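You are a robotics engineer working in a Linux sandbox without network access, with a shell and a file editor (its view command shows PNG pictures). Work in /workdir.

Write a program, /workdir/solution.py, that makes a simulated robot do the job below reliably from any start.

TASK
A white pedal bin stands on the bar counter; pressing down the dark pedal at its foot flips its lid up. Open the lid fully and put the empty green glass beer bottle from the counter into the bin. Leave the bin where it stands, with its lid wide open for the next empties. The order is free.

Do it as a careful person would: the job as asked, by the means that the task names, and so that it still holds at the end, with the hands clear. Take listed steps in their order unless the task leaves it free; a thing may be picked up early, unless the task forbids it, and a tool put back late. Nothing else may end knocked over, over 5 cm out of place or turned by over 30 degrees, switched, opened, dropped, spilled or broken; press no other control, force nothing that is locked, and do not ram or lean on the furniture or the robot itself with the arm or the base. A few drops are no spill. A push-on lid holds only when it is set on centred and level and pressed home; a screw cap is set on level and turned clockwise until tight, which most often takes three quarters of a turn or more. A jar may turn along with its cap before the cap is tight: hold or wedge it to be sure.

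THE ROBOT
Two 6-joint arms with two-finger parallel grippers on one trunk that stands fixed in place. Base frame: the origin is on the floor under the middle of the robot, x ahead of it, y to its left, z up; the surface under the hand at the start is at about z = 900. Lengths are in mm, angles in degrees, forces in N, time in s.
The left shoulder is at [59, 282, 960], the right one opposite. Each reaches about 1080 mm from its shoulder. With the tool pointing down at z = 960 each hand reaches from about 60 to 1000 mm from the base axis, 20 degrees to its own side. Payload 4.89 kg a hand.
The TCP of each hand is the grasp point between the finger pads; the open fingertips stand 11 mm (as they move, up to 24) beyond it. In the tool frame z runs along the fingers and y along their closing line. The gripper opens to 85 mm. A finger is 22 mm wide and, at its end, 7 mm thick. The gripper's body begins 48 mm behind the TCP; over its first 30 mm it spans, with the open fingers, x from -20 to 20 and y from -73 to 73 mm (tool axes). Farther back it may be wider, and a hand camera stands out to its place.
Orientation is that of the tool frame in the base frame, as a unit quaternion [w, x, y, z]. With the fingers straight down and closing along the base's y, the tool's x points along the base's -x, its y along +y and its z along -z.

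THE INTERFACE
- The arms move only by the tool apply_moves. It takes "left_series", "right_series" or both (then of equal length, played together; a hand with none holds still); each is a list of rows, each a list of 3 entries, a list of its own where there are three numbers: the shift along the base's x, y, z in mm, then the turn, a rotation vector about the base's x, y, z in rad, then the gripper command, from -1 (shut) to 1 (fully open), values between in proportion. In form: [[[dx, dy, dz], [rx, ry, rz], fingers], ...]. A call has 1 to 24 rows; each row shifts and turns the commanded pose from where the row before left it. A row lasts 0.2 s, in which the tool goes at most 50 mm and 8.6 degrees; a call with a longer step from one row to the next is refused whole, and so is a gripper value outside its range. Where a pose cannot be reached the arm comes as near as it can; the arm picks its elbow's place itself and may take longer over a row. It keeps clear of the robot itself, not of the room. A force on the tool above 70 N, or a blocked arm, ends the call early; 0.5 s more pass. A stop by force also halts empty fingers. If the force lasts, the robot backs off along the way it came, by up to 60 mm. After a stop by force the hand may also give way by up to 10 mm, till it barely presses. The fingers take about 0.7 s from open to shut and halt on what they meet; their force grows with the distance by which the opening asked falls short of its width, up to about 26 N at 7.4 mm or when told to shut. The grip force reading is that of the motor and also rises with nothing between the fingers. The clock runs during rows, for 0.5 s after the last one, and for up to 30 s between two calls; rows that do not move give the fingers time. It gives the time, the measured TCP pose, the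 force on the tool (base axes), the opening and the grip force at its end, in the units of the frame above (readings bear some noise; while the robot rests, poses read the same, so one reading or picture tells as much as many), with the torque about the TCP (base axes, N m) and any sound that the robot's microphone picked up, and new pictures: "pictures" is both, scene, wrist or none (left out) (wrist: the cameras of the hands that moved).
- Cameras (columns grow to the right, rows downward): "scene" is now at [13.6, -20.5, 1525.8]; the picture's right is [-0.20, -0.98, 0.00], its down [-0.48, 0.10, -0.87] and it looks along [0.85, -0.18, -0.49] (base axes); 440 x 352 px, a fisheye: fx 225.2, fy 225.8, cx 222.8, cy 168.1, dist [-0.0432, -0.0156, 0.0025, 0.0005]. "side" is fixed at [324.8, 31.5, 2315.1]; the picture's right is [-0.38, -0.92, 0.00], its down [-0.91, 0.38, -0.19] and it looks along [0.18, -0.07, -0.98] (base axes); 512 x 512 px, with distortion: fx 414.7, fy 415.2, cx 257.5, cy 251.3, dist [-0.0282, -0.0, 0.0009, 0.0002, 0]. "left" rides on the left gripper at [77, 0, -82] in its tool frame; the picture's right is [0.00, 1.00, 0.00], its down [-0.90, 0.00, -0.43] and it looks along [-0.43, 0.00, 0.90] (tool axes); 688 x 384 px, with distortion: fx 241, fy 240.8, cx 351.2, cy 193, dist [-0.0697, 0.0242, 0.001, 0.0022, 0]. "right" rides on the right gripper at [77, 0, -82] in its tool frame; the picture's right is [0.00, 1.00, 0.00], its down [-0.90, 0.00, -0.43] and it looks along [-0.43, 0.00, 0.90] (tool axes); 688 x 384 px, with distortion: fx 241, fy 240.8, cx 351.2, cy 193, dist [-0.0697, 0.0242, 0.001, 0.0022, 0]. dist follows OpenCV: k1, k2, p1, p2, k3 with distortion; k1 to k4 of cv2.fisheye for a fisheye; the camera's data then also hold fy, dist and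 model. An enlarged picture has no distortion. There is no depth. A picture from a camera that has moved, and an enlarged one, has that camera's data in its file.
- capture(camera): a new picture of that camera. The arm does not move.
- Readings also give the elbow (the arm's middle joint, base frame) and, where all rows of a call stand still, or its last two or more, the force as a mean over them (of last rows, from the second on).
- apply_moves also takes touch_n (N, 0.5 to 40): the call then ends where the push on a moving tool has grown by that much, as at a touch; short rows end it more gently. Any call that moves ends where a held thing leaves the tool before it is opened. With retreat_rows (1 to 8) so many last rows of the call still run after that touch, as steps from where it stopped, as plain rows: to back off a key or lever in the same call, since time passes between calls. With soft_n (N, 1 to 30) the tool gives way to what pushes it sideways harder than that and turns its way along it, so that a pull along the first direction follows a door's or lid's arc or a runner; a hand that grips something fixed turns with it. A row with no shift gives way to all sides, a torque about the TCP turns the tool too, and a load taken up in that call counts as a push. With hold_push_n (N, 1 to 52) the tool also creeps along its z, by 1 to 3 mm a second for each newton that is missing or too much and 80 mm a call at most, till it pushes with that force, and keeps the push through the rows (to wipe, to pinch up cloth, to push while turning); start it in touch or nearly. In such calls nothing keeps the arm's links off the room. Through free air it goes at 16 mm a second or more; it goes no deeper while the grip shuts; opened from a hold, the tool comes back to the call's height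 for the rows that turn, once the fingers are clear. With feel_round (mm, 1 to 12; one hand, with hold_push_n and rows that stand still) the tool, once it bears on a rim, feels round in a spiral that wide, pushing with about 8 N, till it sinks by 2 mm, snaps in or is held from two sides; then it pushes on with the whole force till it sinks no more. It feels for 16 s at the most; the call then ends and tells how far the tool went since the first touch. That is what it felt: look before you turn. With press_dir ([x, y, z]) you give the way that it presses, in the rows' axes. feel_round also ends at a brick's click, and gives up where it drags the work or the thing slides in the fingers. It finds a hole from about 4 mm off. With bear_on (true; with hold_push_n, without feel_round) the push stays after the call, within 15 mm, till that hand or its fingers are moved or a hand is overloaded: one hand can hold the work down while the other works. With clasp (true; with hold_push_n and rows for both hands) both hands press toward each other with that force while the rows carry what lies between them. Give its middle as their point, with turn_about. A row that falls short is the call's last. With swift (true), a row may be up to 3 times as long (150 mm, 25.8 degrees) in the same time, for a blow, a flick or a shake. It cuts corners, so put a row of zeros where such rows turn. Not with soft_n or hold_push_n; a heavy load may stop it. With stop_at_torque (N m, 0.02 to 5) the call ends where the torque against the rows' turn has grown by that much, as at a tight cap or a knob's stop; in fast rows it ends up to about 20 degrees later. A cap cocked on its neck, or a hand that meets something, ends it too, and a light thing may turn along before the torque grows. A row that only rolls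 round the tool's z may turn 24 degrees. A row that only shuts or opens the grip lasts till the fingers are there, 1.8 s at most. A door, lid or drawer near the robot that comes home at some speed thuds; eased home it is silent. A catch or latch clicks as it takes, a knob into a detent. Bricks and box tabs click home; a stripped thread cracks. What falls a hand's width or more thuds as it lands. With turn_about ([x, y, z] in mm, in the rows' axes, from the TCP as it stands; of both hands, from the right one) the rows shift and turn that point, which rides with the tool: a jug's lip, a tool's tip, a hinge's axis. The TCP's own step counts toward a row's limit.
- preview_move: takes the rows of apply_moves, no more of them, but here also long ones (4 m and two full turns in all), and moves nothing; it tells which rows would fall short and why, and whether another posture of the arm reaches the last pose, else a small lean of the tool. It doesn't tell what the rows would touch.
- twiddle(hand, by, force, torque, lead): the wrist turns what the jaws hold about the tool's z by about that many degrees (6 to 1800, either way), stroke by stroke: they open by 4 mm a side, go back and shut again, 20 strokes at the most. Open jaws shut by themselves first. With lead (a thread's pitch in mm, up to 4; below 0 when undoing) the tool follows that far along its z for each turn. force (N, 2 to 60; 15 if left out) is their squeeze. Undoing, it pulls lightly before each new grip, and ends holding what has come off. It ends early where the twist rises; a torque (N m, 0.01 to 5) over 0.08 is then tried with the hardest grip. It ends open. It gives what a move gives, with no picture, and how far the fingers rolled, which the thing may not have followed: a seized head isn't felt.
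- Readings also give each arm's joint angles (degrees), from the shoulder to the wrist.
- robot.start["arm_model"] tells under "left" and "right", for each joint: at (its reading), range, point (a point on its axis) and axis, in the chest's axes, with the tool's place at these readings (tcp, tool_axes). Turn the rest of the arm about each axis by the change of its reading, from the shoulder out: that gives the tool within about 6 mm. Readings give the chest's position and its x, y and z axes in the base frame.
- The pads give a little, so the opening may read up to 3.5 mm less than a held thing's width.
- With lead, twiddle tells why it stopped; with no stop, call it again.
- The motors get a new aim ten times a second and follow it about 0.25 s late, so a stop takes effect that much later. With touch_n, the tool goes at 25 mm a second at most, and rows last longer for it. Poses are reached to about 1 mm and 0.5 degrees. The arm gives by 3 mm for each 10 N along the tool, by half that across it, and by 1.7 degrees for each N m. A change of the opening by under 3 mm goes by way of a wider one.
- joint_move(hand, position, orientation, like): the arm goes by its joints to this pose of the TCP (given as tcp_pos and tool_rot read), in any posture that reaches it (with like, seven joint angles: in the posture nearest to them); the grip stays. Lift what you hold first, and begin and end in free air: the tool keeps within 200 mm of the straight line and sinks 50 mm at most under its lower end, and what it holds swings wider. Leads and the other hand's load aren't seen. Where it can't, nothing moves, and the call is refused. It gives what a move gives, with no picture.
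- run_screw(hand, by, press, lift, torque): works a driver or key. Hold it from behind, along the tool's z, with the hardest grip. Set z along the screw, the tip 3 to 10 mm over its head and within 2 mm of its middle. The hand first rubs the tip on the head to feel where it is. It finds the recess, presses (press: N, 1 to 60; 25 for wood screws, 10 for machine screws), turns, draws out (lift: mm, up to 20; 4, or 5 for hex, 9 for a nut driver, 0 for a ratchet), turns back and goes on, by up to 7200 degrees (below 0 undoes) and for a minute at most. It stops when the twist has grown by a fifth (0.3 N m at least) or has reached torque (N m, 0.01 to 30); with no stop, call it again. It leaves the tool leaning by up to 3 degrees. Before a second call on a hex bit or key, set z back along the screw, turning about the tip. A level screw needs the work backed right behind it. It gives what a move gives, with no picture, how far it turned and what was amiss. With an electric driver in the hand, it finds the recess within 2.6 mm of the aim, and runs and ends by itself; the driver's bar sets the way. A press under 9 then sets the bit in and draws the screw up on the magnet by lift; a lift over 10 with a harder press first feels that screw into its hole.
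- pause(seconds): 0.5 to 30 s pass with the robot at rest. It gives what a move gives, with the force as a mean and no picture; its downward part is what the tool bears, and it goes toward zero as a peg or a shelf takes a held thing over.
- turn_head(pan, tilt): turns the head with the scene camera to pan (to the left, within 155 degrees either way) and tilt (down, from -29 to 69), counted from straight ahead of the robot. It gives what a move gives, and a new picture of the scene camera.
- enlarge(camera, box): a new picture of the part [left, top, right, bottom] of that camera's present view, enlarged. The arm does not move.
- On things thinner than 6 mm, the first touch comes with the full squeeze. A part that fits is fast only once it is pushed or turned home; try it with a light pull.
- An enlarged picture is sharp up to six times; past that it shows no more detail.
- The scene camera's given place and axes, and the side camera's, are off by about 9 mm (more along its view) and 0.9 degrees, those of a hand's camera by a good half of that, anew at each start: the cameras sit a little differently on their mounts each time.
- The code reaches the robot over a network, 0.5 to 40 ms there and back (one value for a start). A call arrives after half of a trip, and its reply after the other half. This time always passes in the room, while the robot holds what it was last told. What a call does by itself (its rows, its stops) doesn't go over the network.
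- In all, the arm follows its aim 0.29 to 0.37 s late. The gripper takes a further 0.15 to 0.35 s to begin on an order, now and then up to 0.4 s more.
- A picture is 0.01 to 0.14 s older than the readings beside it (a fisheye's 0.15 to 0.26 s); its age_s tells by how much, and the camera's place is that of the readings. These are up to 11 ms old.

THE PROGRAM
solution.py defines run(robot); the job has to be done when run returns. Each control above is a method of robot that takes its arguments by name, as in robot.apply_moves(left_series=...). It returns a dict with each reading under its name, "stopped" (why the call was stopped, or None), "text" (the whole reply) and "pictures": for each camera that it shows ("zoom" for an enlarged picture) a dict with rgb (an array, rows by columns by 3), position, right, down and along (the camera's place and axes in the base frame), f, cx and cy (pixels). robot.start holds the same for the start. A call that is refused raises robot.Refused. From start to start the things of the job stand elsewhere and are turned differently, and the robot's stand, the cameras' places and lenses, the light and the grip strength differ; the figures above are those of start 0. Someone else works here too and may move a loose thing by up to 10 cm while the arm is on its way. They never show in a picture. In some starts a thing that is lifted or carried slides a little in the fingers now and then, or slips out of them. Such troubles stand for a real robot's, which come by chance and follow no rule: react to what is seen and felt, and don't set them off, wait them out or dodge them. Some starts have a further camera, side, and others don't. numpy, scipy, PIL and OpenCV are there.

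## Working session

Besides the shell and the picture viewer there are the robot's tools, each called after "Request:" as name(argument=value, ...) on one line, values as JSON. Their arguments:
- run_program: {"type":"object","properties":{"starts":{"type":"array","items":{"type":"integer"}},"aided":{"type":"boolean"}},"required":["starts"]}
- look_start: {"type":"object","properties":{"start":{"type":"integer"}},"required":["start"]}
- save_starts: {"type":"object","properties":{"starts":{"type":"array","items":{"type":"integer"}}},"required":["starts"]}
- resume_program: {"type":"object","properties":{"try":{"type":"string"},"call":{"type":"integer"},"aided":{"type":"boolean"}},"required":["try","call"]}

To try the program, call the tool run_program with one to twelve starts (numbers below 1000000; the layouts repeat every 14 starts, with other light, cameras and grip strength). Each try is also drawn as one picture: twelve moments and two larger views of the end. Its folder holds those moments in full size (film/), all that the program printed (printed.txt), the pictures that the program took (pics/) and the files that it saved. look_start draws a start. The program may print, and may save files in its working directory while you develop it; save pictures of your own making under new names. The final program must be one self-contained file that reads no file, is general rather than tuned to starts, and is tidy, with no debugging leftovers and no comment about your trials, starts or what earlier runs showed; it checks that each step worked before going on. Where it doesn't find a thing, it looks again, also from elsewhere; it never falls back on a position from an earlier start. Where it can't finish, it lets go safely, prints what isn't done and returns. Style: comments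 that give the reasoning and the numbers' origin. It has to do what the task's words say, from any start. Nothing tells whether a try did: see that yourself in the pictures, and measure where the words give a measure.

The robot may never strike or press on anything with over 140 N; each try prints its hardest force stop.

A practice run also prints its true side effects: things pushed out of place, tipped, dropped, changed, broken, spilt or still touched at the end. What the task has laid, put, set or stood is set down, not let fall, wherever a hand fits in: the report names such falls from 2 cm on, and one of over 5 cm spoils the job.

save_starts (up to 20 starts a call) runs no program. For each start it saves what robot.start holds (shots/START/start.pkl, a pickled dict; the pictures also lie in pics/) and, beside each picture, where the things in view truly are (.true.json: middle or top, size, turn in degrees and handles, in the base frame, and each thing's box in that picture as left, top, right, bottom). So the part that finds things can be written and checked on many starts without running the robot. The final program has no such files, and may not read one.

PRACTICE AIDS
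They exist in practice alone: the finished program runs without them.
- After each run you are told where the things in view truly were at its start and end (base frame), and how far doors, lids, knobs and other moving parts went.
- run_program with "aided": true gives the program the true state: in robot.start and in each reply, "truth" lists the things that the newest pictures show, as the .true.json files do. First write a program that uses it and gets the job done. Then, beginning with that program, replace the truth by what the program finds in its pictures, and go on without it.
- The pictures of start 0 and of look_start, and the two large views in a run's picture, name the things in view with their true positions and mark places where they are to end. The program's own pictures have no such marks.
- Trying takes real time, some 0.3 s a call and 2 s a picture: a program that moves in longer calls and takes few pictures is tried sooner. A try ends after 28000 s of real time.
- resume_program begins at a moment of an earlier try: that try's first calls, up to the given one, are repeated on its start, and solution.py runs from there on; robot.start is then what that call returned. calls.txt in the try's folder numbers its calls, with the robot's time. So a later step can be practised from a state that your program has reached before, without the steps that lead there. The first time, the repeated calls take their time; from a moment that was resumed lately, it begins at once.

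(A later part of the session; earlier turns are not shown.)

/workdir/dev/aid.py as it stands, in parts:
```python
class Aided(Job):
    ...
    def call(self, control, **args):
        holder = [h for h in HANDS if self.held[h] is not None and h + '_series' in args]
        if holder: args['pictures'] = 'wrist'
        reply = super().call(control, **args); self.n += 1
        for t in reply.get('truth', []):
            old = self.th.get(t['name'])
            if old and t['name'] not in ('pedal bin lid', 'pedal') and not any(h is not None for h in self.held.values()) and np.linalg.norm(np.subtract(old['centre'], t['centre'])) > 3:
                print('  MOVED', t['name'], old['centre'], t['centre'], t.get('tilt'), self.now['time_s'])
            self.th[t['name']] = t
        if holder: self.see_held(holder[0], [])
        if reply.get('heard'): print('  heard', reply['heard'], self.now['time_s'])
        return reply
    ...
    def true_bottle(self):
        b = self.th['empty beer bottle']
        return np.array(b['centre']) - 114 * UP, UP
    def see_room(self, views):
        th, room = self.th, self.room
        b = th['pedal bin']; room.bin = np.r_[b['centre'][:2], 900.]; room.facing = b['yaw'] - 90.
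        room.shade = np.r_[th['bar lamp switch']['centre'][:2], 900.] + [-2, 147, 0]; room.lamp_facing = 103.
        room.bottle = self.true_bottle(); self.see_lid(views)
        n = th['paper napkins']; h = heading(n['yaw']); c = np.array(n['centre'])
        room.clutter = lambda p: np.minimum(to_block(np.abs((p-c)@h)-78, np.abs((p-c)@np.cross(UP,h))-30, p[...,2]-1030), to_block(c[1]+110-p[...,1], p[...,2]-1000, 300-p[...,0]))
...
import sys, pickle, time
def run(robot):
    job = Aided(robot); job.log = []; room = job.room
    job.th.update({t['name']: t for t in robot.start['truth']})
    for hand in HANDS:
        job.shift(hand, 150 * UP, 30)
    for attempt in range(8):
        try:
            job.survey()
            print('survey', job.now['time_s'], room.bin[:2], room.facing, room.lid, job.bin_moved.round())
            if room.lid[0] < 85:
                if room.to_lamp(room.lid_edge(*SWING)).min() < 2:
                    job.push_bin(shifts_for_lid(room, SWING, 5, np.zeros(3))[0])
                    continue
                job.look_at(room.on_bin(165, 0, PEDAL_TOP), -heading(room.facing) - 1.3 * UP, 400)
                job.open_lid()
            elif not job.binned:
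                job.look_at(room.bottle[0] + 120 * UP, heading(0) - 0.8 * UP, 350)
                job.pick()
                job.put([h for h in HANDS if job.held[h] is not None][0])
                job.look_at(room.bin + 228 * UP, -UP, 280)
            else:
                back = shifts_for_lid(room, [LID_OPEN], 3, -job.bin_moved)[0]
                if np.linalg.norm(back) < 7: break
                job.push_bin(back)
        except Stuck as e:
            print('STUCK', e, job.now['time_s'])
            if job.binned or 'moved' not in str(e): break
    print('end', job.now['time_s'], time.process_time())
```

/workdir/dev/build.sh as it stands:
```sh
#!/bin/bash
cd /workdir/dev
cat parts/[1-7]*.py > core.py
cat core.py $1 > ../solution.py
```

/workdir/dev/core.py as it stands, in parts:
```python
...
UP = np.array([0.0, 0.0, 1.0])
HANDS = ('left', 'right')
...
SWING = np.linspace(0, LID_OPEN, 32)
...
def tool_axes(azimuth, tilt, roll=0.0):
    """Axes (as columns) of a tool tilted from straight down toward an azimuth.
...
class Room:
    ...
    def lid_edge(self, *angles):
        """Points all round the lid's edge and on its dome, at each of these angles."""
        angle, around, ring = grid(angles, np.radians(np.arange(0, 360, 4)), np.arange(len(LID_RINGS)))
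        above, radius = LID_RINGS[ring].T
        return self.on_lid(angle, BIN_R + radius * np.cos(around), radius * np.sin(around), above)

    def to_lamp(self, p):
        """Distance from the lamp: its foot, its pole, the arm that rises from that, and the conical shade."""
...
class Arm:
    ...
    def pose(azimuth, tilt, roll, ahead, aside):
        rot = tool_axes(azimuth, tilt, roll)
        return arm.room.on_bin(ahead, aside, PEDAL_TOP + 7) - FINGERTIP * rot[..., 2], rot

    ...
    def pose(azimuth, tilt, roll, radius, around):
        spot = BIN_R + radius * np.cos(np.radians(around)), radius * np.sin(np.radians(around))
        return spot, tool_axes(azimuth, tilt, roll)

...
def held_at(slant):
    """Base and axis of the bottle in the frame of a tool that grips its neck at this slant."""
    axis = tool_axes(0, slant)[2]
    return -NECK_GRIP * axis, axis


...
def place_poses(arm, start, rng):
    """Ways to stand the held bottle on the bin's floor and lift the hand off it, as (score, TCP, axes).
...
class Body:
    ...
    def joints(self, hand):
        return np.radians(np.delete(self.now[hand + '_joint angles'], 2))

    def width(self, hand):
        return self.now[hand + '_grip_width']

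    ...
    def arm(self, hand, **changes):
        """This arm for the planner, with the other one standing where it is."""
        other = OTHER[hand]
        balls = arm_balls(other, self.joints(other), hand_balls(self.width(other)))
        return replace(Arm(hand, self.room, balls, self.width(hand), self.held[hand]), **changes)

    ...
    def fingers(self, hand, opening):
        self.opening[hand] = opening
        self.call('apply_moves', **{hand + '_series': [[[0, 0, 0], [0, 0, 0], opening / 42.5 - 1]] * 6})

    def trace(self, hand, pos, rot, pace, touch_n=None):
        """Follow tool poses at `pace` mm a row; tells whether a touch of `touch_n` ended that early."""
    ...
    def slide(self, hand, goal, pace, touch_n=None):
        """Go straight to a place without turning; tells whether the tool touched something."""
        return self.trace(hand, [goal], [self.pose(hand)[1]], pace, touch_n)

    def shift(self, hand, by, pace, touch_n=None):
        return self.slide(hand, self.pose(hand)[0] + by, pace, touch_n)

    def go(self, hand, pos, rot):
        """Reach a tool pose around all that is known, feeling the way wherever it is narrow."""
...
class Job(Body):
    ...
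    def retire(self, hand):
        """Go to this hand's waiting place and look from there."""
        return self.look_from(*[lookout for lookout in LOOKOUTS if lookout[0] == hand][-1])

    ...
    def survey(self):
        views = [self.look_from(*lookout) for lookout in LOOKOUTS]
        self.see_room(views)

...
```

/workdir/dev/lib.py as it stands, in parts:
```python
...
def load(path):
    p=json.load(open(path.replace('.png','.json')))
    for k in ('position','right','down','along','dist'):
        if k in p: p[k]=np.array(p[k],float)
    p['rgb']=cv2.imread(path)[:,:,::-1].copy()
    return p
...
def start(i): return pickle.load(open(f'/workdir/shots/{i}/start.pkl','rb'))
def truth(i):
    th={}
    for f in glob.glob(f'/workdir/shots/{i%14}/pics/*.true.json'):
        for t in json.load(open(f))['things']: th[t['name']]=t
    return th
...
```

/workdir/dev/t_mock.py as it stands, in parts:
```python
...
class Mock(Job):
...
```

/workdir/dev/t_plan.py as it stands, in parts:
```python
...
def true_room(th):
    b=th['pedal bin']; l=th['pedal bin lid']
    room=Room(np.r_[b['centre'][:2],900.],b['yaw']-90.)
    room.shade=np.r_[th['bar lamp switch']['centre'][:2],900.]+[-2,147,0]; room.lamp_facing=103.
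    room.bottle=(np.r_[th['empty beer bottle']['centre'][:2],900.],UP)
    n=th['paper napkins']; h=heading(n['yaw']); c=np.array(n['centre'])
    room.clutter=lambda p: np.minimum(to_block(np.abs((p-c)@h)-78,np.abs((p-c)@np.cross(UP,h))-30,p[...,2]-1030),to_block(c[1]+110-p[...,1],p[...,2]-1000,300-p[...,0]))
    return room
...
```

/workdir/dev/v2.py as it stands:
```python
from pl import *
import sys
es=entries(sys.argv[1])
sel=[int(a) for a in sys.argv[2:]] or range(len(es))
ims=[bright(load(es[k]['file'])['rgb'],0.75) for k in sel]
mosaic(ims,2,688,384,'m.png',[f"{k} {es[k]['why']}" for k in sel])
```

Request:
run_program(starts=[1,11,8,0], aided=true)

```text
start 1: the program ran to its end; ended at 250 s after 103 calls; force stops 0; side effects: none; picture: runs/019_start1/film.png
truly, at the start (base frame, mm): pedal bin lid middle [802.0, -163.0, 1263.0], turned to -0.0 degrees (shut 0.0, open 94.0); empty beer bottle middle [305.0, -31.0, 1014.0], turned -60.0 degrees; pedal bin middle [802.0, -164.0, 1072.0], turned -178.0 degrees; paper cup middle [560.0, 352.0, 933.0], turned -90.0 degrees; olive money case lid middle [616.0, 471.0, 979.0], turned to -0.0 degrees (shut 0.0, open 95.0); yellow token tin lid middle [455.0, 479.0, 969.0], turned to -0.0 degrees (shut 0.0, open 95.0); cream bowl middle [657.0, 276.0, 928.0], turned -90.0 degrees; order pad middle [430.0, 227.0, 904.0], turned -110.0 degrees; marker pen middle [567.0, 166.0, 909.0], turned 5.0 degrees; paper napkins middle [676.0, 100.0, 966.0], turned -70.0 degrees; yellow token tin middle [456.0, 479.0, 930.0], turned -86.0 degrees; olive money case middle [617.0, 471.0, 935.0], turned -86.0 degrees; bar lamp switch middle [690.0, -421.0, 919.0], turned to 10.0 degrees (shut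 -10.0, open 10.0); sticky notes middle [522.0, 64.0, 905.0], turned -80.0 degrees; napkin holder middle [676.0, 100.0, 947.0], turned -70.0 degrees; cash box lid middle [421.0, 637.0, 1005.0], turned to -0.0 degrees (shut 0.0, open 100.0)
truly, at the end (base frame, mm): pedal bin lid middle [827.0, -308.0, 1374.0], turned to 94.0 degrees (shut 0.0, open 94.0); empty beer bottle middle [305.0, -31.0, 1014.0], turned -60.0 degrees; pedal bin middle [822.0, -161.0, 1072.0], turned -178.0 degrees
truly, parts that move: pedal bin lid turns from 0 (shut) to 94 (open) degrees: -0 at the start, -0 to 94 on the way, 94 at the end; olive money case lid turns from 0 (shut) to 95 (open) degrees: -0 at the start, -0 to -0 on the way, -0 at the end; yellow token tin lid turns from 0 (shut) to 95 (open) degrees: -0 at the start, -0 to -0 on the way, -0 at the end; bar lamp switch turns from -10 (shut) to 10 (open) degrees: 10 at the start, 10 to 10 on the way, 10 at the end; cash box lid turns from 0 (shut) to 100 (open) degrees: -0 at the start, -0 to -0 on the way, -0 at the end; pedal turns from 0 (shut) to 6 (open) degrees: -0 at the start, -0 to 6.5 on the way, -0 at the end
survey 34.9 [ 802. -164.] -268.0 (-0.0,) [0. 0. 0.]
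push [22.  4.  0.] left 22 [ 652. -185.  979.] [ 0.91 -0.1  -0.39]
  MOVED pedal bin [802.0, -164.0, 1072.0] [822.0, -161.0, 1072.0] 0 59.3
   touch 4.4 False [-8.8, -1.2, 3.1]
survey 107.7 [ 822. -161.] -268.0 (-0.0,) [20.  3.  0.]
look left 39
opening 24
  heard click 139.4
pedal [  0.   0. -32.] [-1.2, 0.2, 15.6]
lid True 93
survey 242.9 [ 822. -161.] -268.0 (94.0,) [20.  3.  0.]
look left 33
STUCK neither hand can bring the bottle into the bin 249.7
end 249.7 14.567760275

start 11: the program ran to its end; ended at 141 s after 62 calls; force stops 0; side effects: bin pedal is still touched; picture: runs/019_start11/film.png
truly, at the start (base frame, mm): pedal bin lid middle [545.0, -105.0, 1263.0], turned to -0.0 degrees (shut 0.0, open 94.0); empty beer bottle middle [570.0, -326.0, 1014.0], turned 102.0 degrees; pedal bin middle [545.0, -106.0, 1072.0], turned -166.0 degrees; paper cup middle [578.0, 402.0, 933.0], turned -90.0 degrees; order pad middle [448.0, 277.0, 904.0], turned -110.0 degrees; marker pen middle [584.0, 216.0, 909.0], turned 5.0 degrees; paper napkins middle [694.0, 150.0, 966.0], turned -70.0 degrees; cream bowl middle [674.0, 326.0, 928.0], turned -90.0 degrees; yellow token tin lid middle [473.0, 529.0, 969.0], turned to -0.0 degrees (shut 0.0, open 95.0); sticky notes middle [540.0, 114.0, 905.0], turned -80.0 degrees; olive money case lid middle [634.0, 521.0, 979.0], turned to -0.0 degrees (shut 0.0, open 95.0); pedal middle [508.0, 39.0, 939.0], turned to -0.0 degrees (shut 0.0, open 6.0); napkin holder middle [694.0, 150.0, 947.0], turned -70.0 degrees; yellow token tin middle [474.0, 529.0, 930.0], turned -86.0 degrees; olive money case middle [635.0, 521.0, 935.0], turned -86.0 degrees; bar lamp switch middle [690.0, -371.0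, 919.0], turned to 10.0 degrees (shut -10.0, open 10.0)
truly, at the end (base frame, mm): pedal bin lid middle [546.0, -153.0, 1360.0], turned to 54.4 degrees (shut 0.0, open 94.0); empty beer bottle middle [570.0, -326.0, 1014.0], turned 102.0 degrees; pedal bin middle [532.0, -92.0, 1072.0], turned -166.0 degrees; pedal middle [497.0, 53.0, 917.0], turned to 5.2 degrees (shut 0.0, open 6.0); sticky notes middle [540.0, 114.0, 905.0], turned -80.0 degrees; marker pen middle [584.0, 216.0, 909.0], turned 5.0 degrees; order pad middle [448.0, 277.0, 904.0], turned -110.0 degrees; paper napkins middle [694.0, 150.0, 966.0], turned -70.0 degrees; napkin holder middle [694.0, 150.0, 947.0], turned -70.0 degrees; cream bowl middle [674.0, 326.0, 928.0], turned -90.0 degrees; paper cup middle [578.0, 402.0, 933.0], turned -90.0 degrees
truly, parts that move: pedal bin lid turns from 0 (shut) to 94 (open) degrees: -0 at the start, -0 to 54.4 on the way, 54.4 at the end; yellow token tin lid turns from 0 (shut) to 95 (open) degrees: -0 at the start, -0 to -0 on the way, -0 at the end; olive money case lid turns from 0 (shut) to 95 (open) degrees: -0 at the start, -0 to -0 on the way, -0 at the end; pedal turns from 0 (shut) to 6 (open) degrees: -0 at the start, -0 to 5.2 on the way, 5.2 at the end; bar lamp switch turns from -10 (shut) to 10 (open) degrees: 10 at the start, 10 to 10 on the way, 10 at the end
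survey 35.5 [ 545. -106.] -256.0 (-0.0,) [0. 0. 0.]
push [-14.  16.   0.] right 13 [ 630. -223. 1101.] [ 0.03  0.78 -0.63]
  MOVED pedal bin [545.0, -106.0, 1072.0] [532.0, -92.0, 1072.0] 0 55.7
   touch 0.1 False [5.9, -8.0, 4.3]
survey 102.2 [532. -92.] -256.0 (-0.0,) [-14.  14.   0.]
look left 40
opening 24
  heard click 132.6
pedal [ -0.  -1. -25.] [-3.1, 0.4, 16.9]
STUCK the pedal did not lift the lid 140.5
end 140.5 7.674736288

start 8: the program ran to its end; ended at 400 s after 172 calls; force stops 0; side effects: none; picture: runs/019_start8/film.png
truly, at the start (base frame, mm): pedal bin lid middle [771.0, -85.0, 1263.0], turned to -0.0 degrees (shut 0.0, open 94.0); empty beer bottle middle [555.0, -104.0, 1014.0], turned 104.0 degrees; pedal bin middle [772.0, -85.0, 1072.0], turned -96.0 degrees; order pad middle [479.0, 277.0, 904.0], turned -110.0 degrees; paper cup middle [609.0, 402.0, 933.0], turned -90.0 degrees; marker pen middle [616.0, 216.0, 909.0], turned 5.0 degrees; yellow token tin lid middle [504.0, 529.0, 969.0], turned to -0.0 degrees (shut 0.0, open 95.0); paper napkins middle [725.0, 150.0, 966.0], turned -70.0 degrees; cream bowl middle [706.0, 326.0, 928.0], turned -90.0 degrees; bar lamp switch middle [690.0, -371.0, 919.0], turned to 10.0 degrees (shut -10.0, open 10.0); sticky notes middle [571.0, 114.0, 905.0], turned -80.0 degrees; pedal middle [623.0, -69.0, 939.0], turned to -0.0 degrees (shut 0.0, open 6.0); olive money case lid middle [665.0, 521.0, 979.0], turned to -0.0 degrees (shut 0.0, open 95.0); yellow token tin middle [505.0, 529.0, 930.0], turned -86.0 degrees; napkin holder middle [725.0, 150.0, 947.0], turned -70.0 degrees; olive money case middle [666.0, 521.0, 935.0], turned -86.0 degrees
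truly, at the end (base frame, mm): pedal bin lid middle [920.0, -97.0, 1374.0], turned to 94.0 degrees (shut 0.0, open 94.0); empty beer bottle middle [754.0, -106.0, 1038.0], turned 104.0 degrees; pedal bin middle [773.0, -84.0, 1072.0], turned -95.0 degrees
truly, parts that move: pedal bin lid turns from 0 (shut) to 94 (open) degrees: -0 at the start, -0 to 94 on the way, 94 at the end; yellow token tin lid turns from 0 (shut) to 95 (open) degrees: -0 at the start, -0 to -0 on the way, -0 at the end; bar lamp switch turns from -10 (shut) to 10 (open) degrees: 10 at the start, 10 to 10 on the way, 10 at the end; pedal turns from 0 (shut) to 6 (open) degrees: -0 at the start, -0 to 6.5 on the way, -0 at the end; olive money case lid turns from 0 (shut) to 95 (open) degrees: -0 at the start, -0 to -0 on the way, -0 at the end
survey 35.3 [772. -85.] -186.0 (-0.0,) [0. 0. 0.]
push [ 6. 10.  0.] right 22 [ 686. -205.  981.] [ 0.81  0.34 -0.47]
  MOVED pedal bin [772.0, -85.0, 1072.0] [777.0, -77.0, 1072.0] 0 60.3
   touch 2.7 False [-4.4, -7.9, 2.3]
survey 108.2 [777. -77.] -186.0 (-0.0,) [6. 9. 0.]
look left 40
opening 22
  heard click 138.2
pedal [  0.   1. -35.] [-1.7, 0.7, 14.3]
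lid True 95
survey 232.1 [777. -77.] -186.0 (94.0,) [6. 9. 0.]
look left 40
pick left 25 -30.0 -66.0
  held 260.0 [0 2 0] tilt 1 tool 0 0 w 27.1
weight -2.05 27.1 29.8
  held 261.5 [0 2 0] tilt 1 tool 0 0 w 27.1
place 26
  held 267.0 [12  1  1] tilt 19 tool -19 -17 w 26.3
  held 271.1 [12  2 -7] tilt 8 tool 0 0 w 25.4
  held 271.1 [12  2 -7] tilt 8 tool 0 0 w 25.4
  held 275.2 [11  2 -8] tilt 8 tool 0 0 w 25.4
  held 276.7 [11  3 -7] tilt 8 tool 0 0 w 25.4
down True [ 1. -1. 10.] -2.35
  MOVED empty beer bottle [770.0, -110.0, 1041.0] [758.0, -99.0, 1038.0] 0 280.4
look right 39
survey 337.5 [777. -77.] -186.0 (94.0,) [6. 9. 0.]
push [-5.8 -8.7  0. ] left 22 [854.  50. 984.] [-0.19 -0.8  -0.57]
  MOVED empty beer bottle [758.0, -99.0, 1038.0] [754.0, -106.0, 1038.0] 0 355.0
  MOVED pedal bin [777.0, -77.0, 1072.0] [773.0, -84.0, 1072.0] 0 355.0
   touch 1.5 False [4.4, 7.3, 1.8]
survey 400.2 [773. -84.] -185.0 (94.0,) [0. 2. 0.]
end 400.2 22.088547496

start 0: the program ran to its end; ended at 278 s after 116 calls; force stops 0; side effects: none; picture: runs/019_start0/film.png
truly, at the start (base frame, mm): pedal bin lid middle [729.0, -83.0, 1263.0], turned to -0.0 degrees (shut 0.0, open 94.0); empty beer bottle middle [267.0, 10.0, 1014.0], turned -16.0 degrees; pedal bin middle [728.0, -83.0, 1072.0], turned 96.0 degrees; paper cup middle [543.0, 402.0, 933.0], turned -90.0 degrees; paper napkins middle [659.0, 150.0, 966.0], turned -70.0 degrees; marker pen middle [550.0, 216.0, 909.0], turned 5.0 degrees; cream bowl middle [640.0, 326.0, 928.0], turned -90.0 degrees; order pad middle [413.0, 277.0, 904.0], turned -110.0 degrees; bar lamp switch middle [640.0, -371.0, 919.0], turned to 10.0 degrees (shut -10.0, open 10.0); olive money case lid middle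 [599.0, 521.0, 979.0], turned to -0.0 degrees (shut 0.0, open 95.0); sticky notes middle [505.0, 114.0, 905.0], turned -80.0 degrees; yellow token tin lid middle [438.0, 529.0, 969.0], turned to -0.0 degrees (shut 0.0, open 95.0); napkin holder middle [659.0, 150.0, 947.0], turned -70.0 degrees; olive money case middle [600.0, 521.0, 935.0], turned -86.0 degrees; yellow token tin middle [439.0, 529.0, 930.0], turned -86.0 degrees
truly, at the end (base frame, mm): pedal bin lid middle [583.0, -90.0, 1374.0], turned to 94.0 degrees (shut 0.0, open 94.0); empty beer bottle middle [267.0, 8.0, 1014.0], turned -6.0 degrees; pedal bin middle [730.0, -75.0, 1072.0], turned 96.0 degrees; sticky notes middle [505.0, 114.0, 905.0], turned -80.0 degrees; order pad middle [413.0, 277.0, 904.0], turned -110.0 degrees; marker pen middle [550.0, 216.0, 909.0], turned 5.0 degrees
truly, parts that move: pedal bin lid turns from 0 (shut) to 94 (open) degrees: -0 at the start, -0 to 94 on the way, 94 at the end; bar lamp switch turns from -10 (shut) to 10 (open) degrees: 10 at the start, 10 to 10 on the way, 10 at the end; olive money case lid turns from 0 (shut) to 95 (open) degrees: -0 at the start, -0 to -0 on the way, -0 at the end; yellow token tin lid turns from 0 (shut) to 95 (open) degrees: -0 at the start, -0 to -0 on the way, -0 at the end; pedal turns from 0 (shut) to 6 (open) degrees: -0 at the start, -0 to 6.5 on the way, -0 at the end
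survey 35.4 [728. -83.] 6.0 (-0.0,) [0. 0. 0.]
push [ 2. 10.  0.] right 22 [ 716. -229.  977.] [-0.56  0.78 -0.28]
  MOVED pedal bin [728.0, -83.0, 1072.0] [730.0, -75.0, 1072.0] 0 58.5
   touch 2.0 False [-1.6, -9.8, 3.0]
survey 108.5 [730. -75.] 6.0 (-0.0,) [2. 8. 0.]
look left 30
opening 16
  heard click 147.0
pedal [ -1.   0. -29.] [-1.1, 0.4, 15.5]
lid True 91
survey 247.4 [730. -75.] 6.0 (94.0,) [2. 8. 0.]
look right 32
pick right 23 -30.0 -162.0
  held 278.0 [ -1  -3 -68] tilt 0 tool 0 0 w 0.0
STUCK the bottle has slipped out of the fingers 278.0
end 278.0 18.893949804
```

```bash
cd /workdir/dev; python - <<'E'
s=open('aid.py').read()
open('aidbase.py','w').write(s[:s.index('def run(robot)')])
E
cat aidbase.py - > exp5.py <<'E'
def run(robot):
    job = Aided(robot); job.log = []; room = job.room; hand = 'right'
    job.th.update({t['name']: t for t in robot.start['truth']})
    for h in HANDS: job.shift(h, 150 * UP, 30)
    job.retire('right'); job.retire('left'); job.see_room([])
    def state():
        job.call('capture', camera=hand); b = job.th['empty beer bottle']; tcp, rot = job.pose(hand)
        return (b['centre'] - tcp) @ rot
    for slant, height in ((0, 192), (0, 200), (0, 208), (0, 216), (0, 224), (0, 236), (-30, 192), (-30, 200), (-30, 208), (-30, 216), (-30, 224)):
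        job.call('capture', camera=hand); room.bottle = job.true_bottle(); rot = tool_axes(180 if slant else 0, slant)
        tcp = room.bottle[0] + height * UP
        job.go(hand, tcp - 85 * rot[:, 2], rot); job.slide(hand, tcp, 15); job.fingers(hand, 0); w = job.width(hand)
        job.shift(hand, 25 * UP, 8); s0 = state(); axis = rot[2]; M = np.c_[np.cross([0, 1, 0], axis), [0, 1, 0], axis]; out = []
        if job.width(hand) < 15: print('slipped'); job.fingers(hand, 85); job.slide(hand, tcp - 85 * rot[:, 2], 15); continue
        for ax, angle in ((rot[:, 1], 15), (rot[:, 1], 30), (np.cross(rot[:, 1], UP), 30)):
            p = job.pose(hand)[0]; R = Rotation.from_rotvec(ax * np.radians(-angle)).as_matrix() @ rot
            job.trace(hand, [p], [R], 25); job.call('pause', seconds=2); job.trace(hand, [p], [rot], 25)
            s = state(); out.append(((s - s0) @ M).round().astype(int).tolist())
        print(slant, height, 'w', w, job.width(hand), out, job.now['time_s'])
        d = (state() - s0) @ M; a = np.arctan2(d[0], height - 114)
        R = Rotation.from_rotvec(rot[:, 1] * a).as_matrix() @ rot
        job.trace(hand, [job.pose(hand)[0]], [R], 15)
        job.shift(hand, -40 * UP, 3, touch_n=2.5); job.call('capture', camera=hand); print('    tilt', job.th['empty beer bottle']['tilt'])
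        job.fingers(hand, 85); job.shift(hand, -85 * rot[:, 2], 15)
E
./build.sh exp5.py
```

```text
(no output)
```

Request:
run_program(starts=[2], aided=true)

```text
start 2: the program crashed; ended at 249 s after 150 calls; force stops 0; side effects: none; picture: runs/020_start2/film.png
truly, at the start (base frame, mm): pedal bin lid middle [750.0, -100.0, 1263.0], turned to -0.0 degrees (shut 0.0, open 94.0); empty beer bottle middle [431.0, -414.0, 1014.0], turned -37.0 degrees; pedal bin middle [751.0, -100.0, 1072.0], turned -90.0 degrees; paper cup middle [572.0, 352.0, 933.0], turned -90.0 degrees; yellow token tin lid middle [467.0, 479.0, 969.0], turned to -0.0 degrees (shut 0.0, open 95.0); olive money case lid middle [628.0, 471.0, 979.0], turned to -0.0 degrees (shut 0.0, open 95.0); order pad middle [442.0, 227.0, 904.0], turned -110.0 degrees; cream bowl middle [668.0, 276.0, 928.0], turned -90.0 degrees; marker pen middle [578.0, 166.0, 909.0], turned 5.0 degrees; pedal middle [601.0, -100.0, 939.0], turned to -0.0 degrees (shut 0.0, open 6.0); bar lamp switch middle [640.0, -421.0, 919.0], turned to 10.0 degrees (shut -10.0, open 10.0); paper napkins middle [688.0, 100.0, 966.0], turned -70.0 degrees; yellow token tin middle [468.0, 479.0, 930.0], turned -86.0 degrees; olive money case middle [629.0, 471.0, 935.0], turned -86.0 degrees; sticky notes middle [534.0, 64.0, 905.0], turned -80.0 degrees; napkin holder middle [688.0, 100.0, 947.0], turned -70.0 degrees
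truly, at the end (base frame, mm): pedal bin lid middle [750.0, -100.0, 1263.0], turned to -0.0 degrees (shut 0.0, open 94.0); empty beer bottle middle [410.0, -412.0, 1014.0], turned -22.0 degrees; pedal bin middle [751.0, -100.0, 1072.0], turned -90.0 degrees; bar lamp switch middle [640.0, -421.0, 919.0], turned to 10.0 degrees (shut -10.0, open 10.0)
truly, parts that move: pedal bin lid turns from 0 (shut) to 94 (open) degrees: -0 at the start, -0 to -0 on the way, -0 at the end; yellow token tin lid turns from 0 (shut) to 95 (open) degrees: -0 at the start, -0 to -0 on the way, -0 at the end; olive money case lid turns from 0 (shut) to 95 (open) degrees: -0 at the start, -0 to -0 on the way, -0 at the end; pedal turns from 0 (shut) to 6 (open) degrees: -0 at the start, -0 to -0 on the way, -0 at the end; bar lamp switch turns from -10 (shut) to 10 (open) degrees: 10 at the start, 10 to 10 on the way, 10 at the end
.0, -466.0, 1052.0] 30 155.3
  MOVED empty beer bottle [414.0, -467.0, 1051.0] [414.0, -416.0, 1037.0] 3 160.3
0 216 w 25.5 25.5 [[0, 0, 0], [-3, 0, 1], [-2, 0, 0]] 160.3
  MOVED empty beer bottle [416.0, -416.0, 1037.0] [417.0, -415.0, 1015.0] 1 164.6
    tilt 1
  MOVED empty beer bottle [415.0, -416.0, 1014.0] [414.0, -416.0, 1039.0] 0 178.2
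  MOVED empty beer bottle [414.0, -416.0, 1039.0] [442.0, -416.0, 1042.0] 15 180.1
  MOVED empty beer bottle [442.0, -416.0, 1043.0] [416.0, -416.0, 1039.0] 0 184.5
  MOVED empty beer bottle [416.0, -416.0, 1039.0] [466.0, -416.0, 1051.0] 28 187.0
  MOVED empty beer bottle [466.0, -416.0, 1051.0] [412.0, -415.0, 1039.0] 2 192.0
  MOVED empty beer bottle [412.0, -415.0, 1039.0] [411.0, -470.0, 1054.0] 30 194.5
  MOVED empty beer bottle [411.0, -470.0, 1053.0] [411.0, -417.0, 1040.0] 3 199.5
0 224 w 25.4 25.4 [[0, 0, 0], [-4, 0, 0], [-4, 0, 0]] 199.5
  MOVED empty beer bottle [411.0, -417.0, 1040.0] [414.0, -416.0, 1040.0] 1 201.1
  MOVED empty beer bottle [414.0, -416.0, 1040.0] [415.0, -415.0, 1015.0] 1 204.0
    tilt 1
  MOVED empty beer bottle [413.0, -414.0, 1014.0] [413.0, -414.0, 1039.0] 0 218.2
  MOVED empty beer bottle [413.0, -414.0, 1039.0] [442.0, -415.0, 1043.0] 14 220.2
  MOVED empty beer bottle [443.0, -415.0, 1043.0] [412.0, -414.0, 1039.0] 0 224.6
  MOVED empty beer bottle [412.0, -414.0, 1039.0] [466.0, -414.0, 1051.0] 25 227.1
  MOVED empty beer bottle [464.0, -414.0, 1051.0] [403.0, -414.0, 1039.0] 6 232.1
  MOVED empty beer bottle [404.0, -414.0, 1039.0] [402.0, -475.0, 1055.0] 31 234.6
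  MOVED empty beer bottle [402.0, -475.0, 1056.0] [402.0, -415.0, 1039.0] 6 239.6
0 236 w 24.4 24.1 [[-1, 0, 0], [-10, -1, 0], [-10, 0, 0]] 239.6
  MOVED empty beer bottle [402.0, -415.0, 1039.0] [412.0, -413.0, 1039.0] 1 241.1
  MOVED empty beer bottle [412.0, -413.0, 1039.0] [412.0, -413.0, 1015.0] 1 244.0
    tilt 1
Traceback (most recent call last):
  File "solution.py", line 1043, in run
    job.go(hand, tcp - 85 * rot[:, 2], rot); job.slide(hand, tcp, 15); job.fingers(hand, 0); w = job.width(hand)
    ~~~~~~^^^^^^^^^^^^^^^^^^^^^^^^^^^^^^^^^
  File "solution.py", line 777, in go
    raise Stuck(f'there is no clear way for the {hand} hand')
<run_path>.Stuck: there is no clear way for the right hand
```

```bash
cd /workdir; grep -v -e MOVED -e '^ *tilt' runs/020_start2/printed.txt | head; cd dev; sed -i 's/rot = tool_axes(180 if slant else 0, slant)/rot = tool_axes(0, slant)/; s/in ((0, 192).*/in ((30, 192), (30, 200), (30, 208), (30, 216), (30, 224), (45, 200), (45, 216), (45, 224), (15, 216), (15, 200)):/' exp5.py; sed -i "s/print('  MOVED'/0 and print('  MOVED'/" exp5.py; ./build.sh exp5.py
```

```text
0 192 w 31.3 27.5 [[-1, 0, -1], [-8, -1, -4], [-8, 0, -4]] 42.8
0 200 w 27.2 27.2 [[0, 0, 0], [-2, -1, 0], [-1, 0, 0]] 83.0
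0 208 w 26.2 26.2 [[0, 0, 0], [-1, 0, 0], [-1, 0, 1]] 122.6
0 216 w 25.5 25.5 [[0, 0, 0], [-3, 0, 1], [-2, 0, 0]] 160.3
0 224 w 25.4 25.4 [[0, 0, 0], [-4, 0, 0], [-4, 0, 0]] 199.5
0 236 w 24.4 24.1 [[-1, 0, 0], [-10, -1, 0], [-10, 0, 0]] 239.6
Traceback (most recent call last):
```

Request:
run_program(starts=[2], aided=true)

```text
start 2: the program crashed; ended at 11 s after 7 calls; force stops 0; side effects: none; picture: runs/021_start2/film.png
truly, at the start (base frame, mm): pedal bin lid middle [750.0, -100.0, 1263.0], turned to -0.0 degrees (shut 0.0, open 94.0); empty beer bottle middle [431.0, -414.0, 1014.0], turned -37.0 degrees; pedal bin middle [751.0, -100.0, 1072.0], turned -90.0 degrees; paper cup middle [572.0, 352.0, 933.0], turned -90.0 degrees; yellow token tin lid middle [467.0, 479.0, 969.0], turned to -0.0 degrees (shut 0.0, open 95.0); olive money case lid middle [628.0, 471.0, 979.0], turned to -0.0 degrees (shut 0.0, open 95.0); order pad middle [442.0, 227.0, 904.0], turned -110.0 degrees; cream bowl middle [668.0, 276.0, 928.0], turned -90.0 degrees; marker pen middle [578.0, 166.0, 909.0], turned 5.0 degrees; pedal middle [601.0, -100.0, 939.0], turned to -0.0 degrees (shut 0.0, open 6.0); bar lamp switch middle [640.0, -421.0, 919.0], turned to 10.0 degrees (shut -10.0, open 10.0); paper napkins middle [688.0, 100.0, 966.0], turned -70.0 degrees; yellow token tin middle [468.0, 479.0, 930.0], turned -86.0 degrees; olive money case middle [629.0, 471.0, 935.0], turned -86.0 degrees; sticky notes middle [534.0, 64.0, 905.0], turned -80.0 degrees; napkin holder middle [688.0, 100.0, 947.0], turned -70.0 degrees
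truly, at the end (base frame, mm): pedal bin lid middle [750.0, -100.0, 1263.0], turned to -0.0 degrees (shut 0.0, open 94.0); empty beer bottle middle [431.0, -414.0, 1014.0], turned -37.0 degrees; pedal bin middle [751.0, -100.0, 1072.0], turned -90.0 degrees
truly, parts that move: pedal bin lid turns from 0 (shut) to 94 (open) degrees: -0 at the start, -0 to -0 on the way, -0 at the end; yellow token tin lid turns from 0 (shut) to 95 (open) degrees: -0 at the start, -0 to -0 on the way, -0 at the end; olive money case lid turns from 0 (shut) to 95 (open) degrees: -0 at the start, -0 to -0 on the way, -0 at the end; pedal turns from 0 (shut) to 6 (open) degrees: -0 at the start, -0 to -0 on the way, -0 at the end; bar lamp switch turns from -10 (shut) to 10 (open) degrees: 10 at the start, 10 to 10 on the way, 10 at the end
Traceback (most recent call last):
  File "solution.py", line 1043, in run
    job.go(hand, tcp - 85 * rot[:, 2], rot); job.slide(hand, tcp, 15); job.fingers(hand, 0); w = job.width(hand)
    ~~~~~~^^^^^^^^^^^^^^^^^^^^^^^^^^^^^^^^^
  File "solution.py", line 777, in go
    raise Stuck(f'there is no clear way for the {hand} hand')
<run_path>.Stuck: there is no clear way for the right hand
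```

```bash
cd /workdir/dev; sed -i 's/rot = tool_axes(0, slant)$/rot = pick_poses(job.arm(hand, opening=85), slant)[0][2]/' exp5.py; sed -i 's/job.call(.capture., camera=hand); room.bottle = job.true_bottle(); rot = tool_axes(0, slant)/job.call("capture", camera=hand); room.bottle = job.true_bottle(); rot = pick_poses(job.arm(hand, opening=85), slant)[0][2]/' exp5.py; grep -n "pick_poses" exp5.py; ./build.sh exp5.py
```

```text
54:        job.call('capture', camera=hand); room.bottle = job.true_bottle(); rot = pick_poses(job.arm(hand, opening=85), slant)[0][2]
```

Request:
run_program(starts=[2], aided=true)

```text
start 2: the program crashed; ended at 279 s after 166 calls; force stops 0; side effects: bar beer is still touched; picture: runs/022_start2/film.png
truly, at the start (base frame, mm): pedal bin lid middle [750.0, -100.0, 1263.0], turned to -0.0 degrees (shut 0.0, open 94.0); empty beer bottle middle [431.0, -414.0, 1014.0], turned -37.0 degrees; pedal bin middle [751.0, -100.0, 1072.0], turned -90.0 degrees; paper cup middle [572.0, 352.0, 933.0], turned -90.0 degrees; yellow token tin lid middle [467.0, 479.0, 969.0], turned to -0.0 degrees (shut 0.0, open 95.0); olive money case lid middle [628.0, 471.0, 979.0], turned to -0.0 degrees (shut 0.0, open 95.0); order pad middle [442.0, 227.0, 904.0], turned -110.0 degrees; cream bowl middle [668.0, 276.0, 928.0], turned -90.0 degrees; marker pen middle [578.0, 166.0, 909.0], turned 5.0 degrees; pedal middle [601.0, -100.0, 939.0], turned to -0.0 degrees (shut 0.0, open 6.0); bar lamp switch middle [640.0, -421.0, 919.0], turned to 10.0 degrees (shut -10.0, open 10.0); paper napkins middle [688.0, 100.0, 966.0], turned -70.0 degrees; yellow token tin middle [468.0, 479.0, 930.0], turned -86.0 degrees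; olive money case middle [629.0, 471.0, 935.0], turned -86.0 degrees; sticky notes middle [534.0, 64.0, 905.0], turned -80.0 degrees; napkin holder middle [688.0, 100.0, 947.0], turned -70.0 degrees
truly, at the end (base frame, mm): pedal bin lid middle [750.0, -100.0, 1263.0], turned to -0.0 degrees (shut 0.0, open 94.0); empty beer bottle middle [385.0, -378.0, 1053.0], turned -41.0 degrees; pedal bin middle [751.0, -100.0, 1072.0], turned -90.0 degrees; bar lamp switch middle [640.0, -421.0, 919.0], turned to 10.0 degrees (shut -10.0, open 10.0); pedal middle [601.0, -100.0, 939.0], turned to -0.0 degrees (shut 0.0, open 6.0)
truly, parts that move: pedal bin lid turns from 0 (shut) to 94 (open) degrees: -0 at the start, -0 to -0 on the way, -0 at the end; yellow token tin lid turns from 0 (shut) to 95 (open) degrees: -0 at the start, -0 to -0 on the way, -0 at the end; olive money case lid turns from 0 (shut) to 95 (open) degrees: -0 at the start, -0 to -0 on the way, -0 at the end; pedal turns from 0 (shut) to 6 (open) degrees: -0 at the start, -0 to -0 on the way, -0 at the end; bar lamp switch turns from -10 (shut) to 10 (open) degrees: 10 at the start, 10 to 10 on the way, 10 at the end
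30 192 w 30.9 30.1 [[0, 0, -1], [-1, 1, 0], [-1, 1, 0]] 47.0
    tilt 1
30 200 w 27.6 27.4 [[-1, 0, -1], [-5, -1, 0], [-5, 0, 0]] 87.0
    tilt 2
30 208 w 26.4 26.4 [[0, 0, 0], [-9, -1, 1], [-9, 0, 1]] 126.6
    tilt 3
30 216 w 25.9 25.9 [[-1, 1, 0], [-7, 0, 1], [-6, 0, 0]] 165.7
    tilt 2
30 224 w 25.9 25.4 [[-5, -2, 0], [-10, -2, 0], [-10, -1, 0]] 204.9
    tilt 1
45 200 w 27.0 27.0 [[0, 0, 0], [0, 1, 1], [-1, 0, 0]] 244.4
    tilt 0
Traceback (most recent call last):
  File "solution.py", line 1048, in run
    job.trace(hand, [p], [R], 25); job.call('pause', seconds=2); job.trace(hand, [p], [rot], 25)
    ~~~~~~~~~^^^^^^^^^^^^^^^^^^^^
  File "solution.py", line 760, in trace
    raise Stuck(f'the {hand} hand did not get through: {stopped}')
<run_path>.Stuck: the right hand did not get through: stopped in row 9 (right hand): the arm was blocked (hand on something outside); the commanded pose is now the measured one
```

```bash
cd /workdir/dev; python v2.py 019_start11 -5 -4 -3 -2 -1 0; cat > t_pl.py <<'E'
import core
from t_mock import *
for shift in ((20,3),(17,10),(13,14),(0,0)):
  room=true_room(truth(1)); room.bin=room.bin+np.r_[shift,0]; j=Mock(room); j.survey(); room.lid=(94,); print(shift,room.to_lamp(room.lid_edge(*SWING)).min().round(1),room.to_lamp(room.lid_edge(94)).min().round(1))
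  for grip in (202,215):
    core.NECK_GRIP=grip
    for hand in HANDS:
        s=f'  {grip} {hand}: '
        for slant in (-50,-45,-40,-35,-30,-20,-10,0,10,20,30,40):
            car=j.arm(hand,room=replace(room,bottle=None),opening=30,held=core.held_at(slant))
            pl=place_poses(car,j.joints(hand),j.rng)
            s+=f' {slant}:{pl[0][0] if pl else 0:.0f}'
        print(s)
E
python t_pl.py
```

```text
(20, 3) 3.6 11.3
  202 left:  -50:0 -45:0 -40:0 -35:0 -30:0 -20:0 -10:0 0:0 10:0 20:0 30:0 40:0
  202 right:  -50:0 -45:0 -40:0 -35:0 -30:0 -20:0 -10:0 0:0 10:0 20:0 30:0 40:0
  215 left:  -50:0 -45:0 -40:0 -35:0 -30:0 -20:0 -10:0 0:0 10:0 20:0 30:0 40:0
  215 right:  -50:0 -45:0 -40:0 -35:0 -30:0 -20:0 -10:0 0:0 10:0 20:0 30:0 40:0
(17, 10) 1.9 5.8
  202 left:  -50:0 -45:0 -40:0 -35:0 -30:0 -20:0 -10:0 0:0 10:0 20:0 30:0 40:0
  202 right:  -50:0 -45:0 -40:0 -35:0 -30:0 -20:0 -10:0 0:0 10:0 20:0 30:0 40:0
  215 left:  -50:0 -45:0 -40:0 -35:0 -30:0 -20:0 -10:0 0:0 10:0 20:0 30:0 40:0
  215 right:  -50:0 -45:0 -40:0 -35:0 -30:5 -20:0 -10:0 0:0 10:0 20:0 30:0 40:0
(13, 14) -1.5 1.0
  202 left:  -50:0 -45:0 -40:0 -35:0 -30:0 -20:0 -10:0 0:0 10:0 20:0 30:0 40:0
  202 right:  -50:0 -45:0 -40:0 -35:0 -30:0 -20:0 -10:0 0:0 10:0 20:0 30:0 40:0
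  215 left:  -50:0 -45:0 -40:0 -35:0 -30:0 -20:0 -10:0 0:0 10:0 20:0 30:0 40:0
  215 right:  -50:0 -45:0 -40:0 -35:5 -30:6 -20:0 -10:0 0:0 10:0 20:0 30:0 40:0
(0, 0) -14.4 -0.8
  202 left:  -50:0 -45:0 -40:0 -35:0 -30:0 -20:0 -10:0 0:0 10:0 20:0 30:0 40:0
  202 right:  -50:0 -45:0 -40:0 -35:0 -30:0 -20:0 -10:0 0:0 10:0 20:0 30:0 40:0
  215 left:  -50:0 -45:0 -40:7 -35:0 -30:0 -20:0 -10:0 0:0 10:0 20:0 30:0 40:0
  215 right:  -50:0 -45:0 -40:0 -35:7 -30:7 -20:0 -10:0 0:0 10:0 20:0 30:0 40:0Traceback (most recent call last):
  File "/workdir/dev/v2.py", line 5, in <module>
    ims=[bright(load(es[k]['file'])['rgb'],0.75) for k in sel]
                ~~~~^^^^^^^^^^^^^^^
  File "/workdir/dev/lib.py", line 3, in load
    p=json.load(open(path.replace('.png','.json')))
                ~~~~^^^^^^^^^^^^^^^^^^^^^^^^^^^^^^
FileNotFoundError: [Errno 2] No such file or directory: '/workdir/runs/019_start11/pics/046_left.json'
```

View /workdir/dev/m.png

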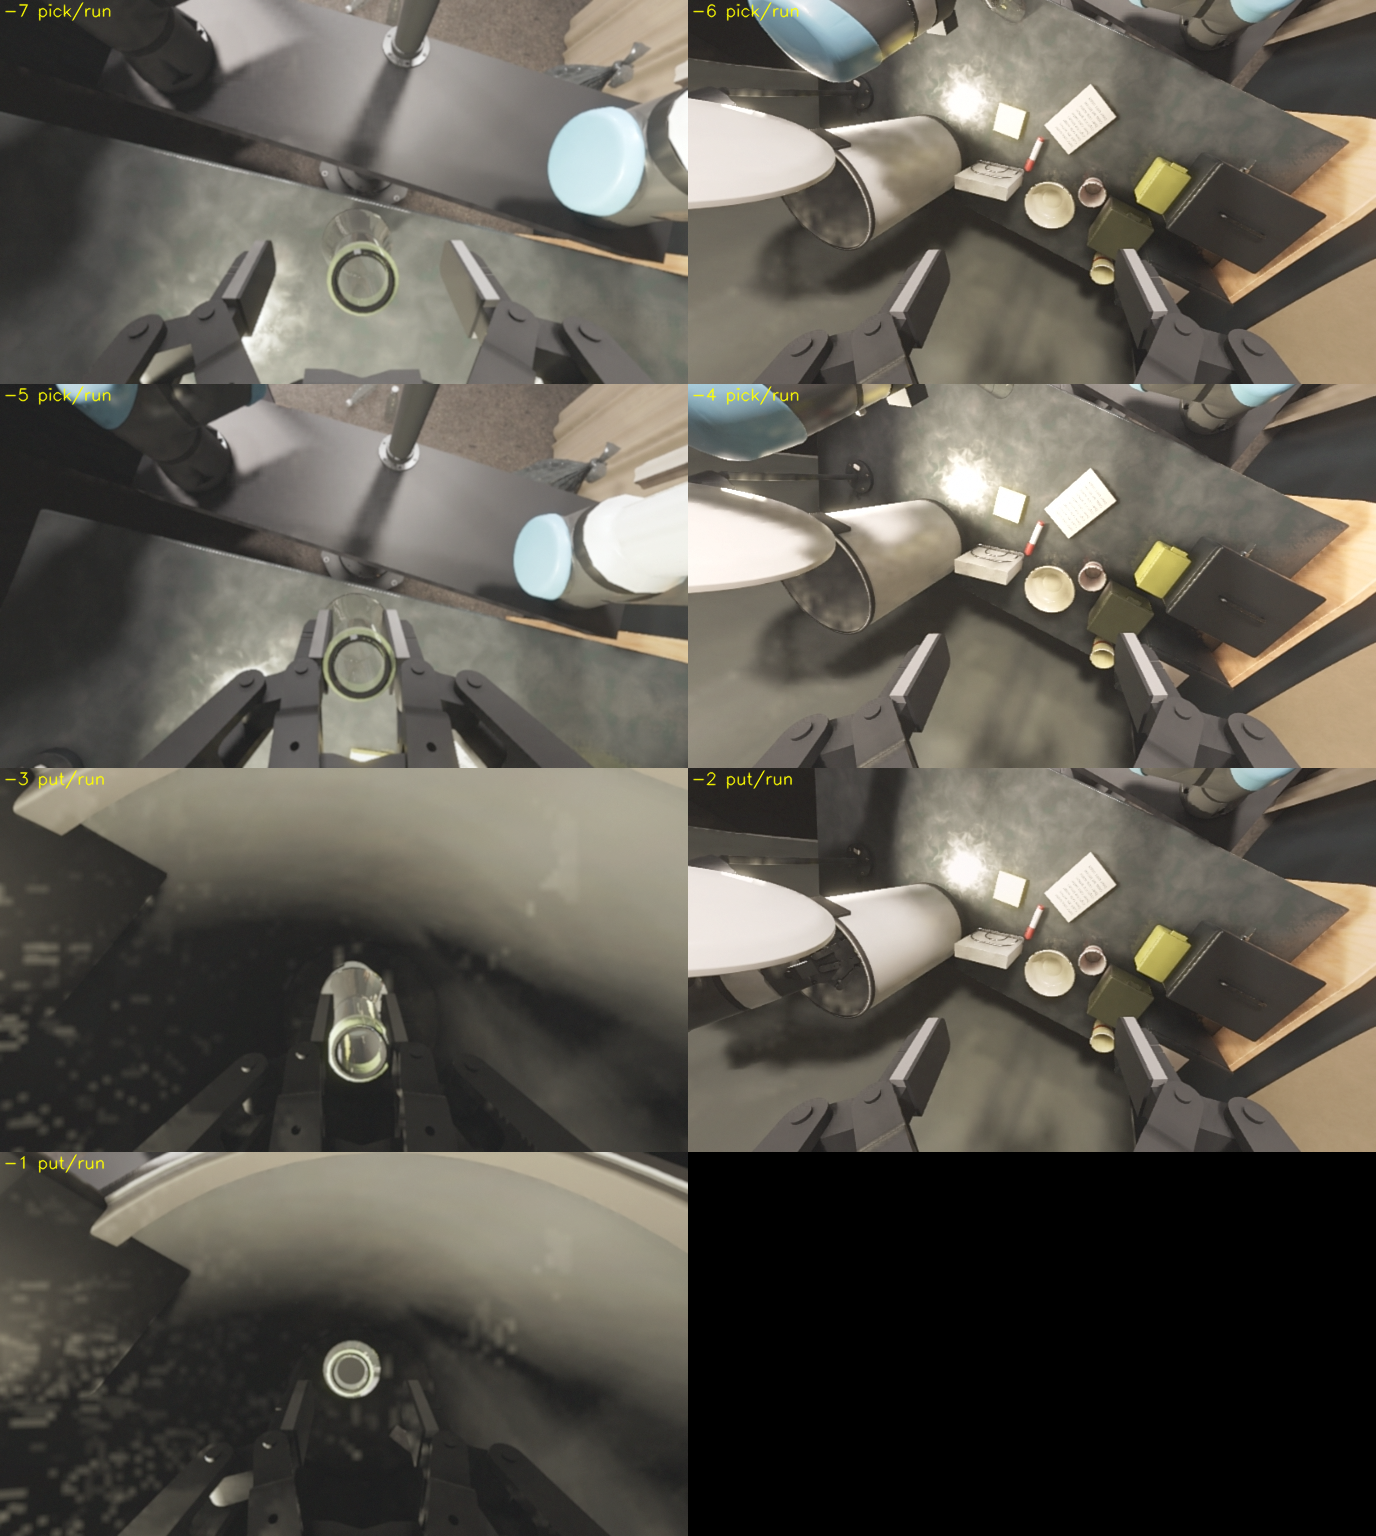

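```bash
cd /workdir/dev; ls ../runs/019_start11/pics | grep png | tr '\n' ' '; python -c "
import pickle; print([(e['n'],e['hand']) for e in pickle.load(open('../runs/019_start11/log.pkl','rb'))])"; ls ../runs/019_start8/pics | grep png | tr '\n' ' '; python -c "
import pickle; print([(e['n'],e['hand']) for e in pickle.load(open('../runs/019_start8/log.pkl','rb'))])"; cat ../runs/019_start11/pics/005_left.json | head -c 600
```

```text
000_left.png 000_right.png 000_scene.png 000_side.png 006_left.png 009_left.png 013_left.png 015_right.png 019_right.png 022_right.png 037_right.png 042_left.png 045_left.png 049_left.png 053_right.png 057_right.png 059_right.png 062_left.png 064_left.png 070_left.png 071_right.png 082_right.png [(5, 'left'), (7, 'left'), (10, 'left'), (12, 'right'), (15, 'right'), (17, 'right'), (27, 'right'), (31, 'left'), (33, 'left'), (36, 'left'), (39, 'right'), (42, 'right'), (44, 'right'), (46, 'left'), (48, 'left'), (52, 'left'), (53, 'right'), (62, 'right')]
000_left.png 000_right.png 000_scene.png 000_side.png 006_left.png 009_left.png 013_left.png 015_right.png 019_right.png 022_right.png 038_right.png 044_left.png 046_left.png 050_left.png 054_right.png 058_right.png 061_right.png 063_left.png 066_left.png 071_left.png 072_right.png 091_right.png 093_right.png 101_right.png 105_left.png 111_left.png 113_left.png 116_left.png 120_right.png 124_right.png 126_right.png 128_left.png 130_left.png 133_left.png 134_right.png 136_left.png 137_right.png 139_left.png 141_left.png 142_right.png 143_left.png 145_left.png 146_left.png 147_right.png 148_left.png 149_left.png 154_left.png 157_left.png 161_right.png 163_right.png 166_left.png 168_left.png 172_left.png 175_right.png 179_right.png 181_right.png 190_left.png 194_left.png 197_left.png 200_left.png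 203_right.png 207_right.png 209_right.png [(5, 'left'), (7, 'left'), (10, 'left'), (12, 'right'), (15, 'right'), (17, 'right'), (28, 'right'), (32, 'left'), (34, 'left'), (37, 'left'), (40, 'right'), (43, 'right'), (45, 'right'), (47, 'left'), (49, 'left'), (53, 'left'), (54, 'right'), (69, 'right'), (71, 'right'), (77, 'right'), (80, 'left'), (85, 'left'), (87, 'left'), (90, 'left'), (93, 'right'), (96, 'right'), (98, 'right'), (100, 'left'), (102, 'left'), (104, 'left'), (105, 'right'), (107, 'left'), (108, 'right'), (112, 'left'), (113, 'right'), (116, 'left'), (117, 'right'), (123, 'left'), (126, 'left'), (129, 'right'), (131, 'right'), (134, 'left'), (136, 'left'), (139, 'left'), (142, 'right'), (145, 'right'), (147, 'right'), (155, 'left'), (159, 'left'), (161, 'left'), (164, 'left'), (167, 'right'), (170, 'right'), (172, 'right')]cat: ../runs/019_start11/pics/005_left.json: No such file or directory
```

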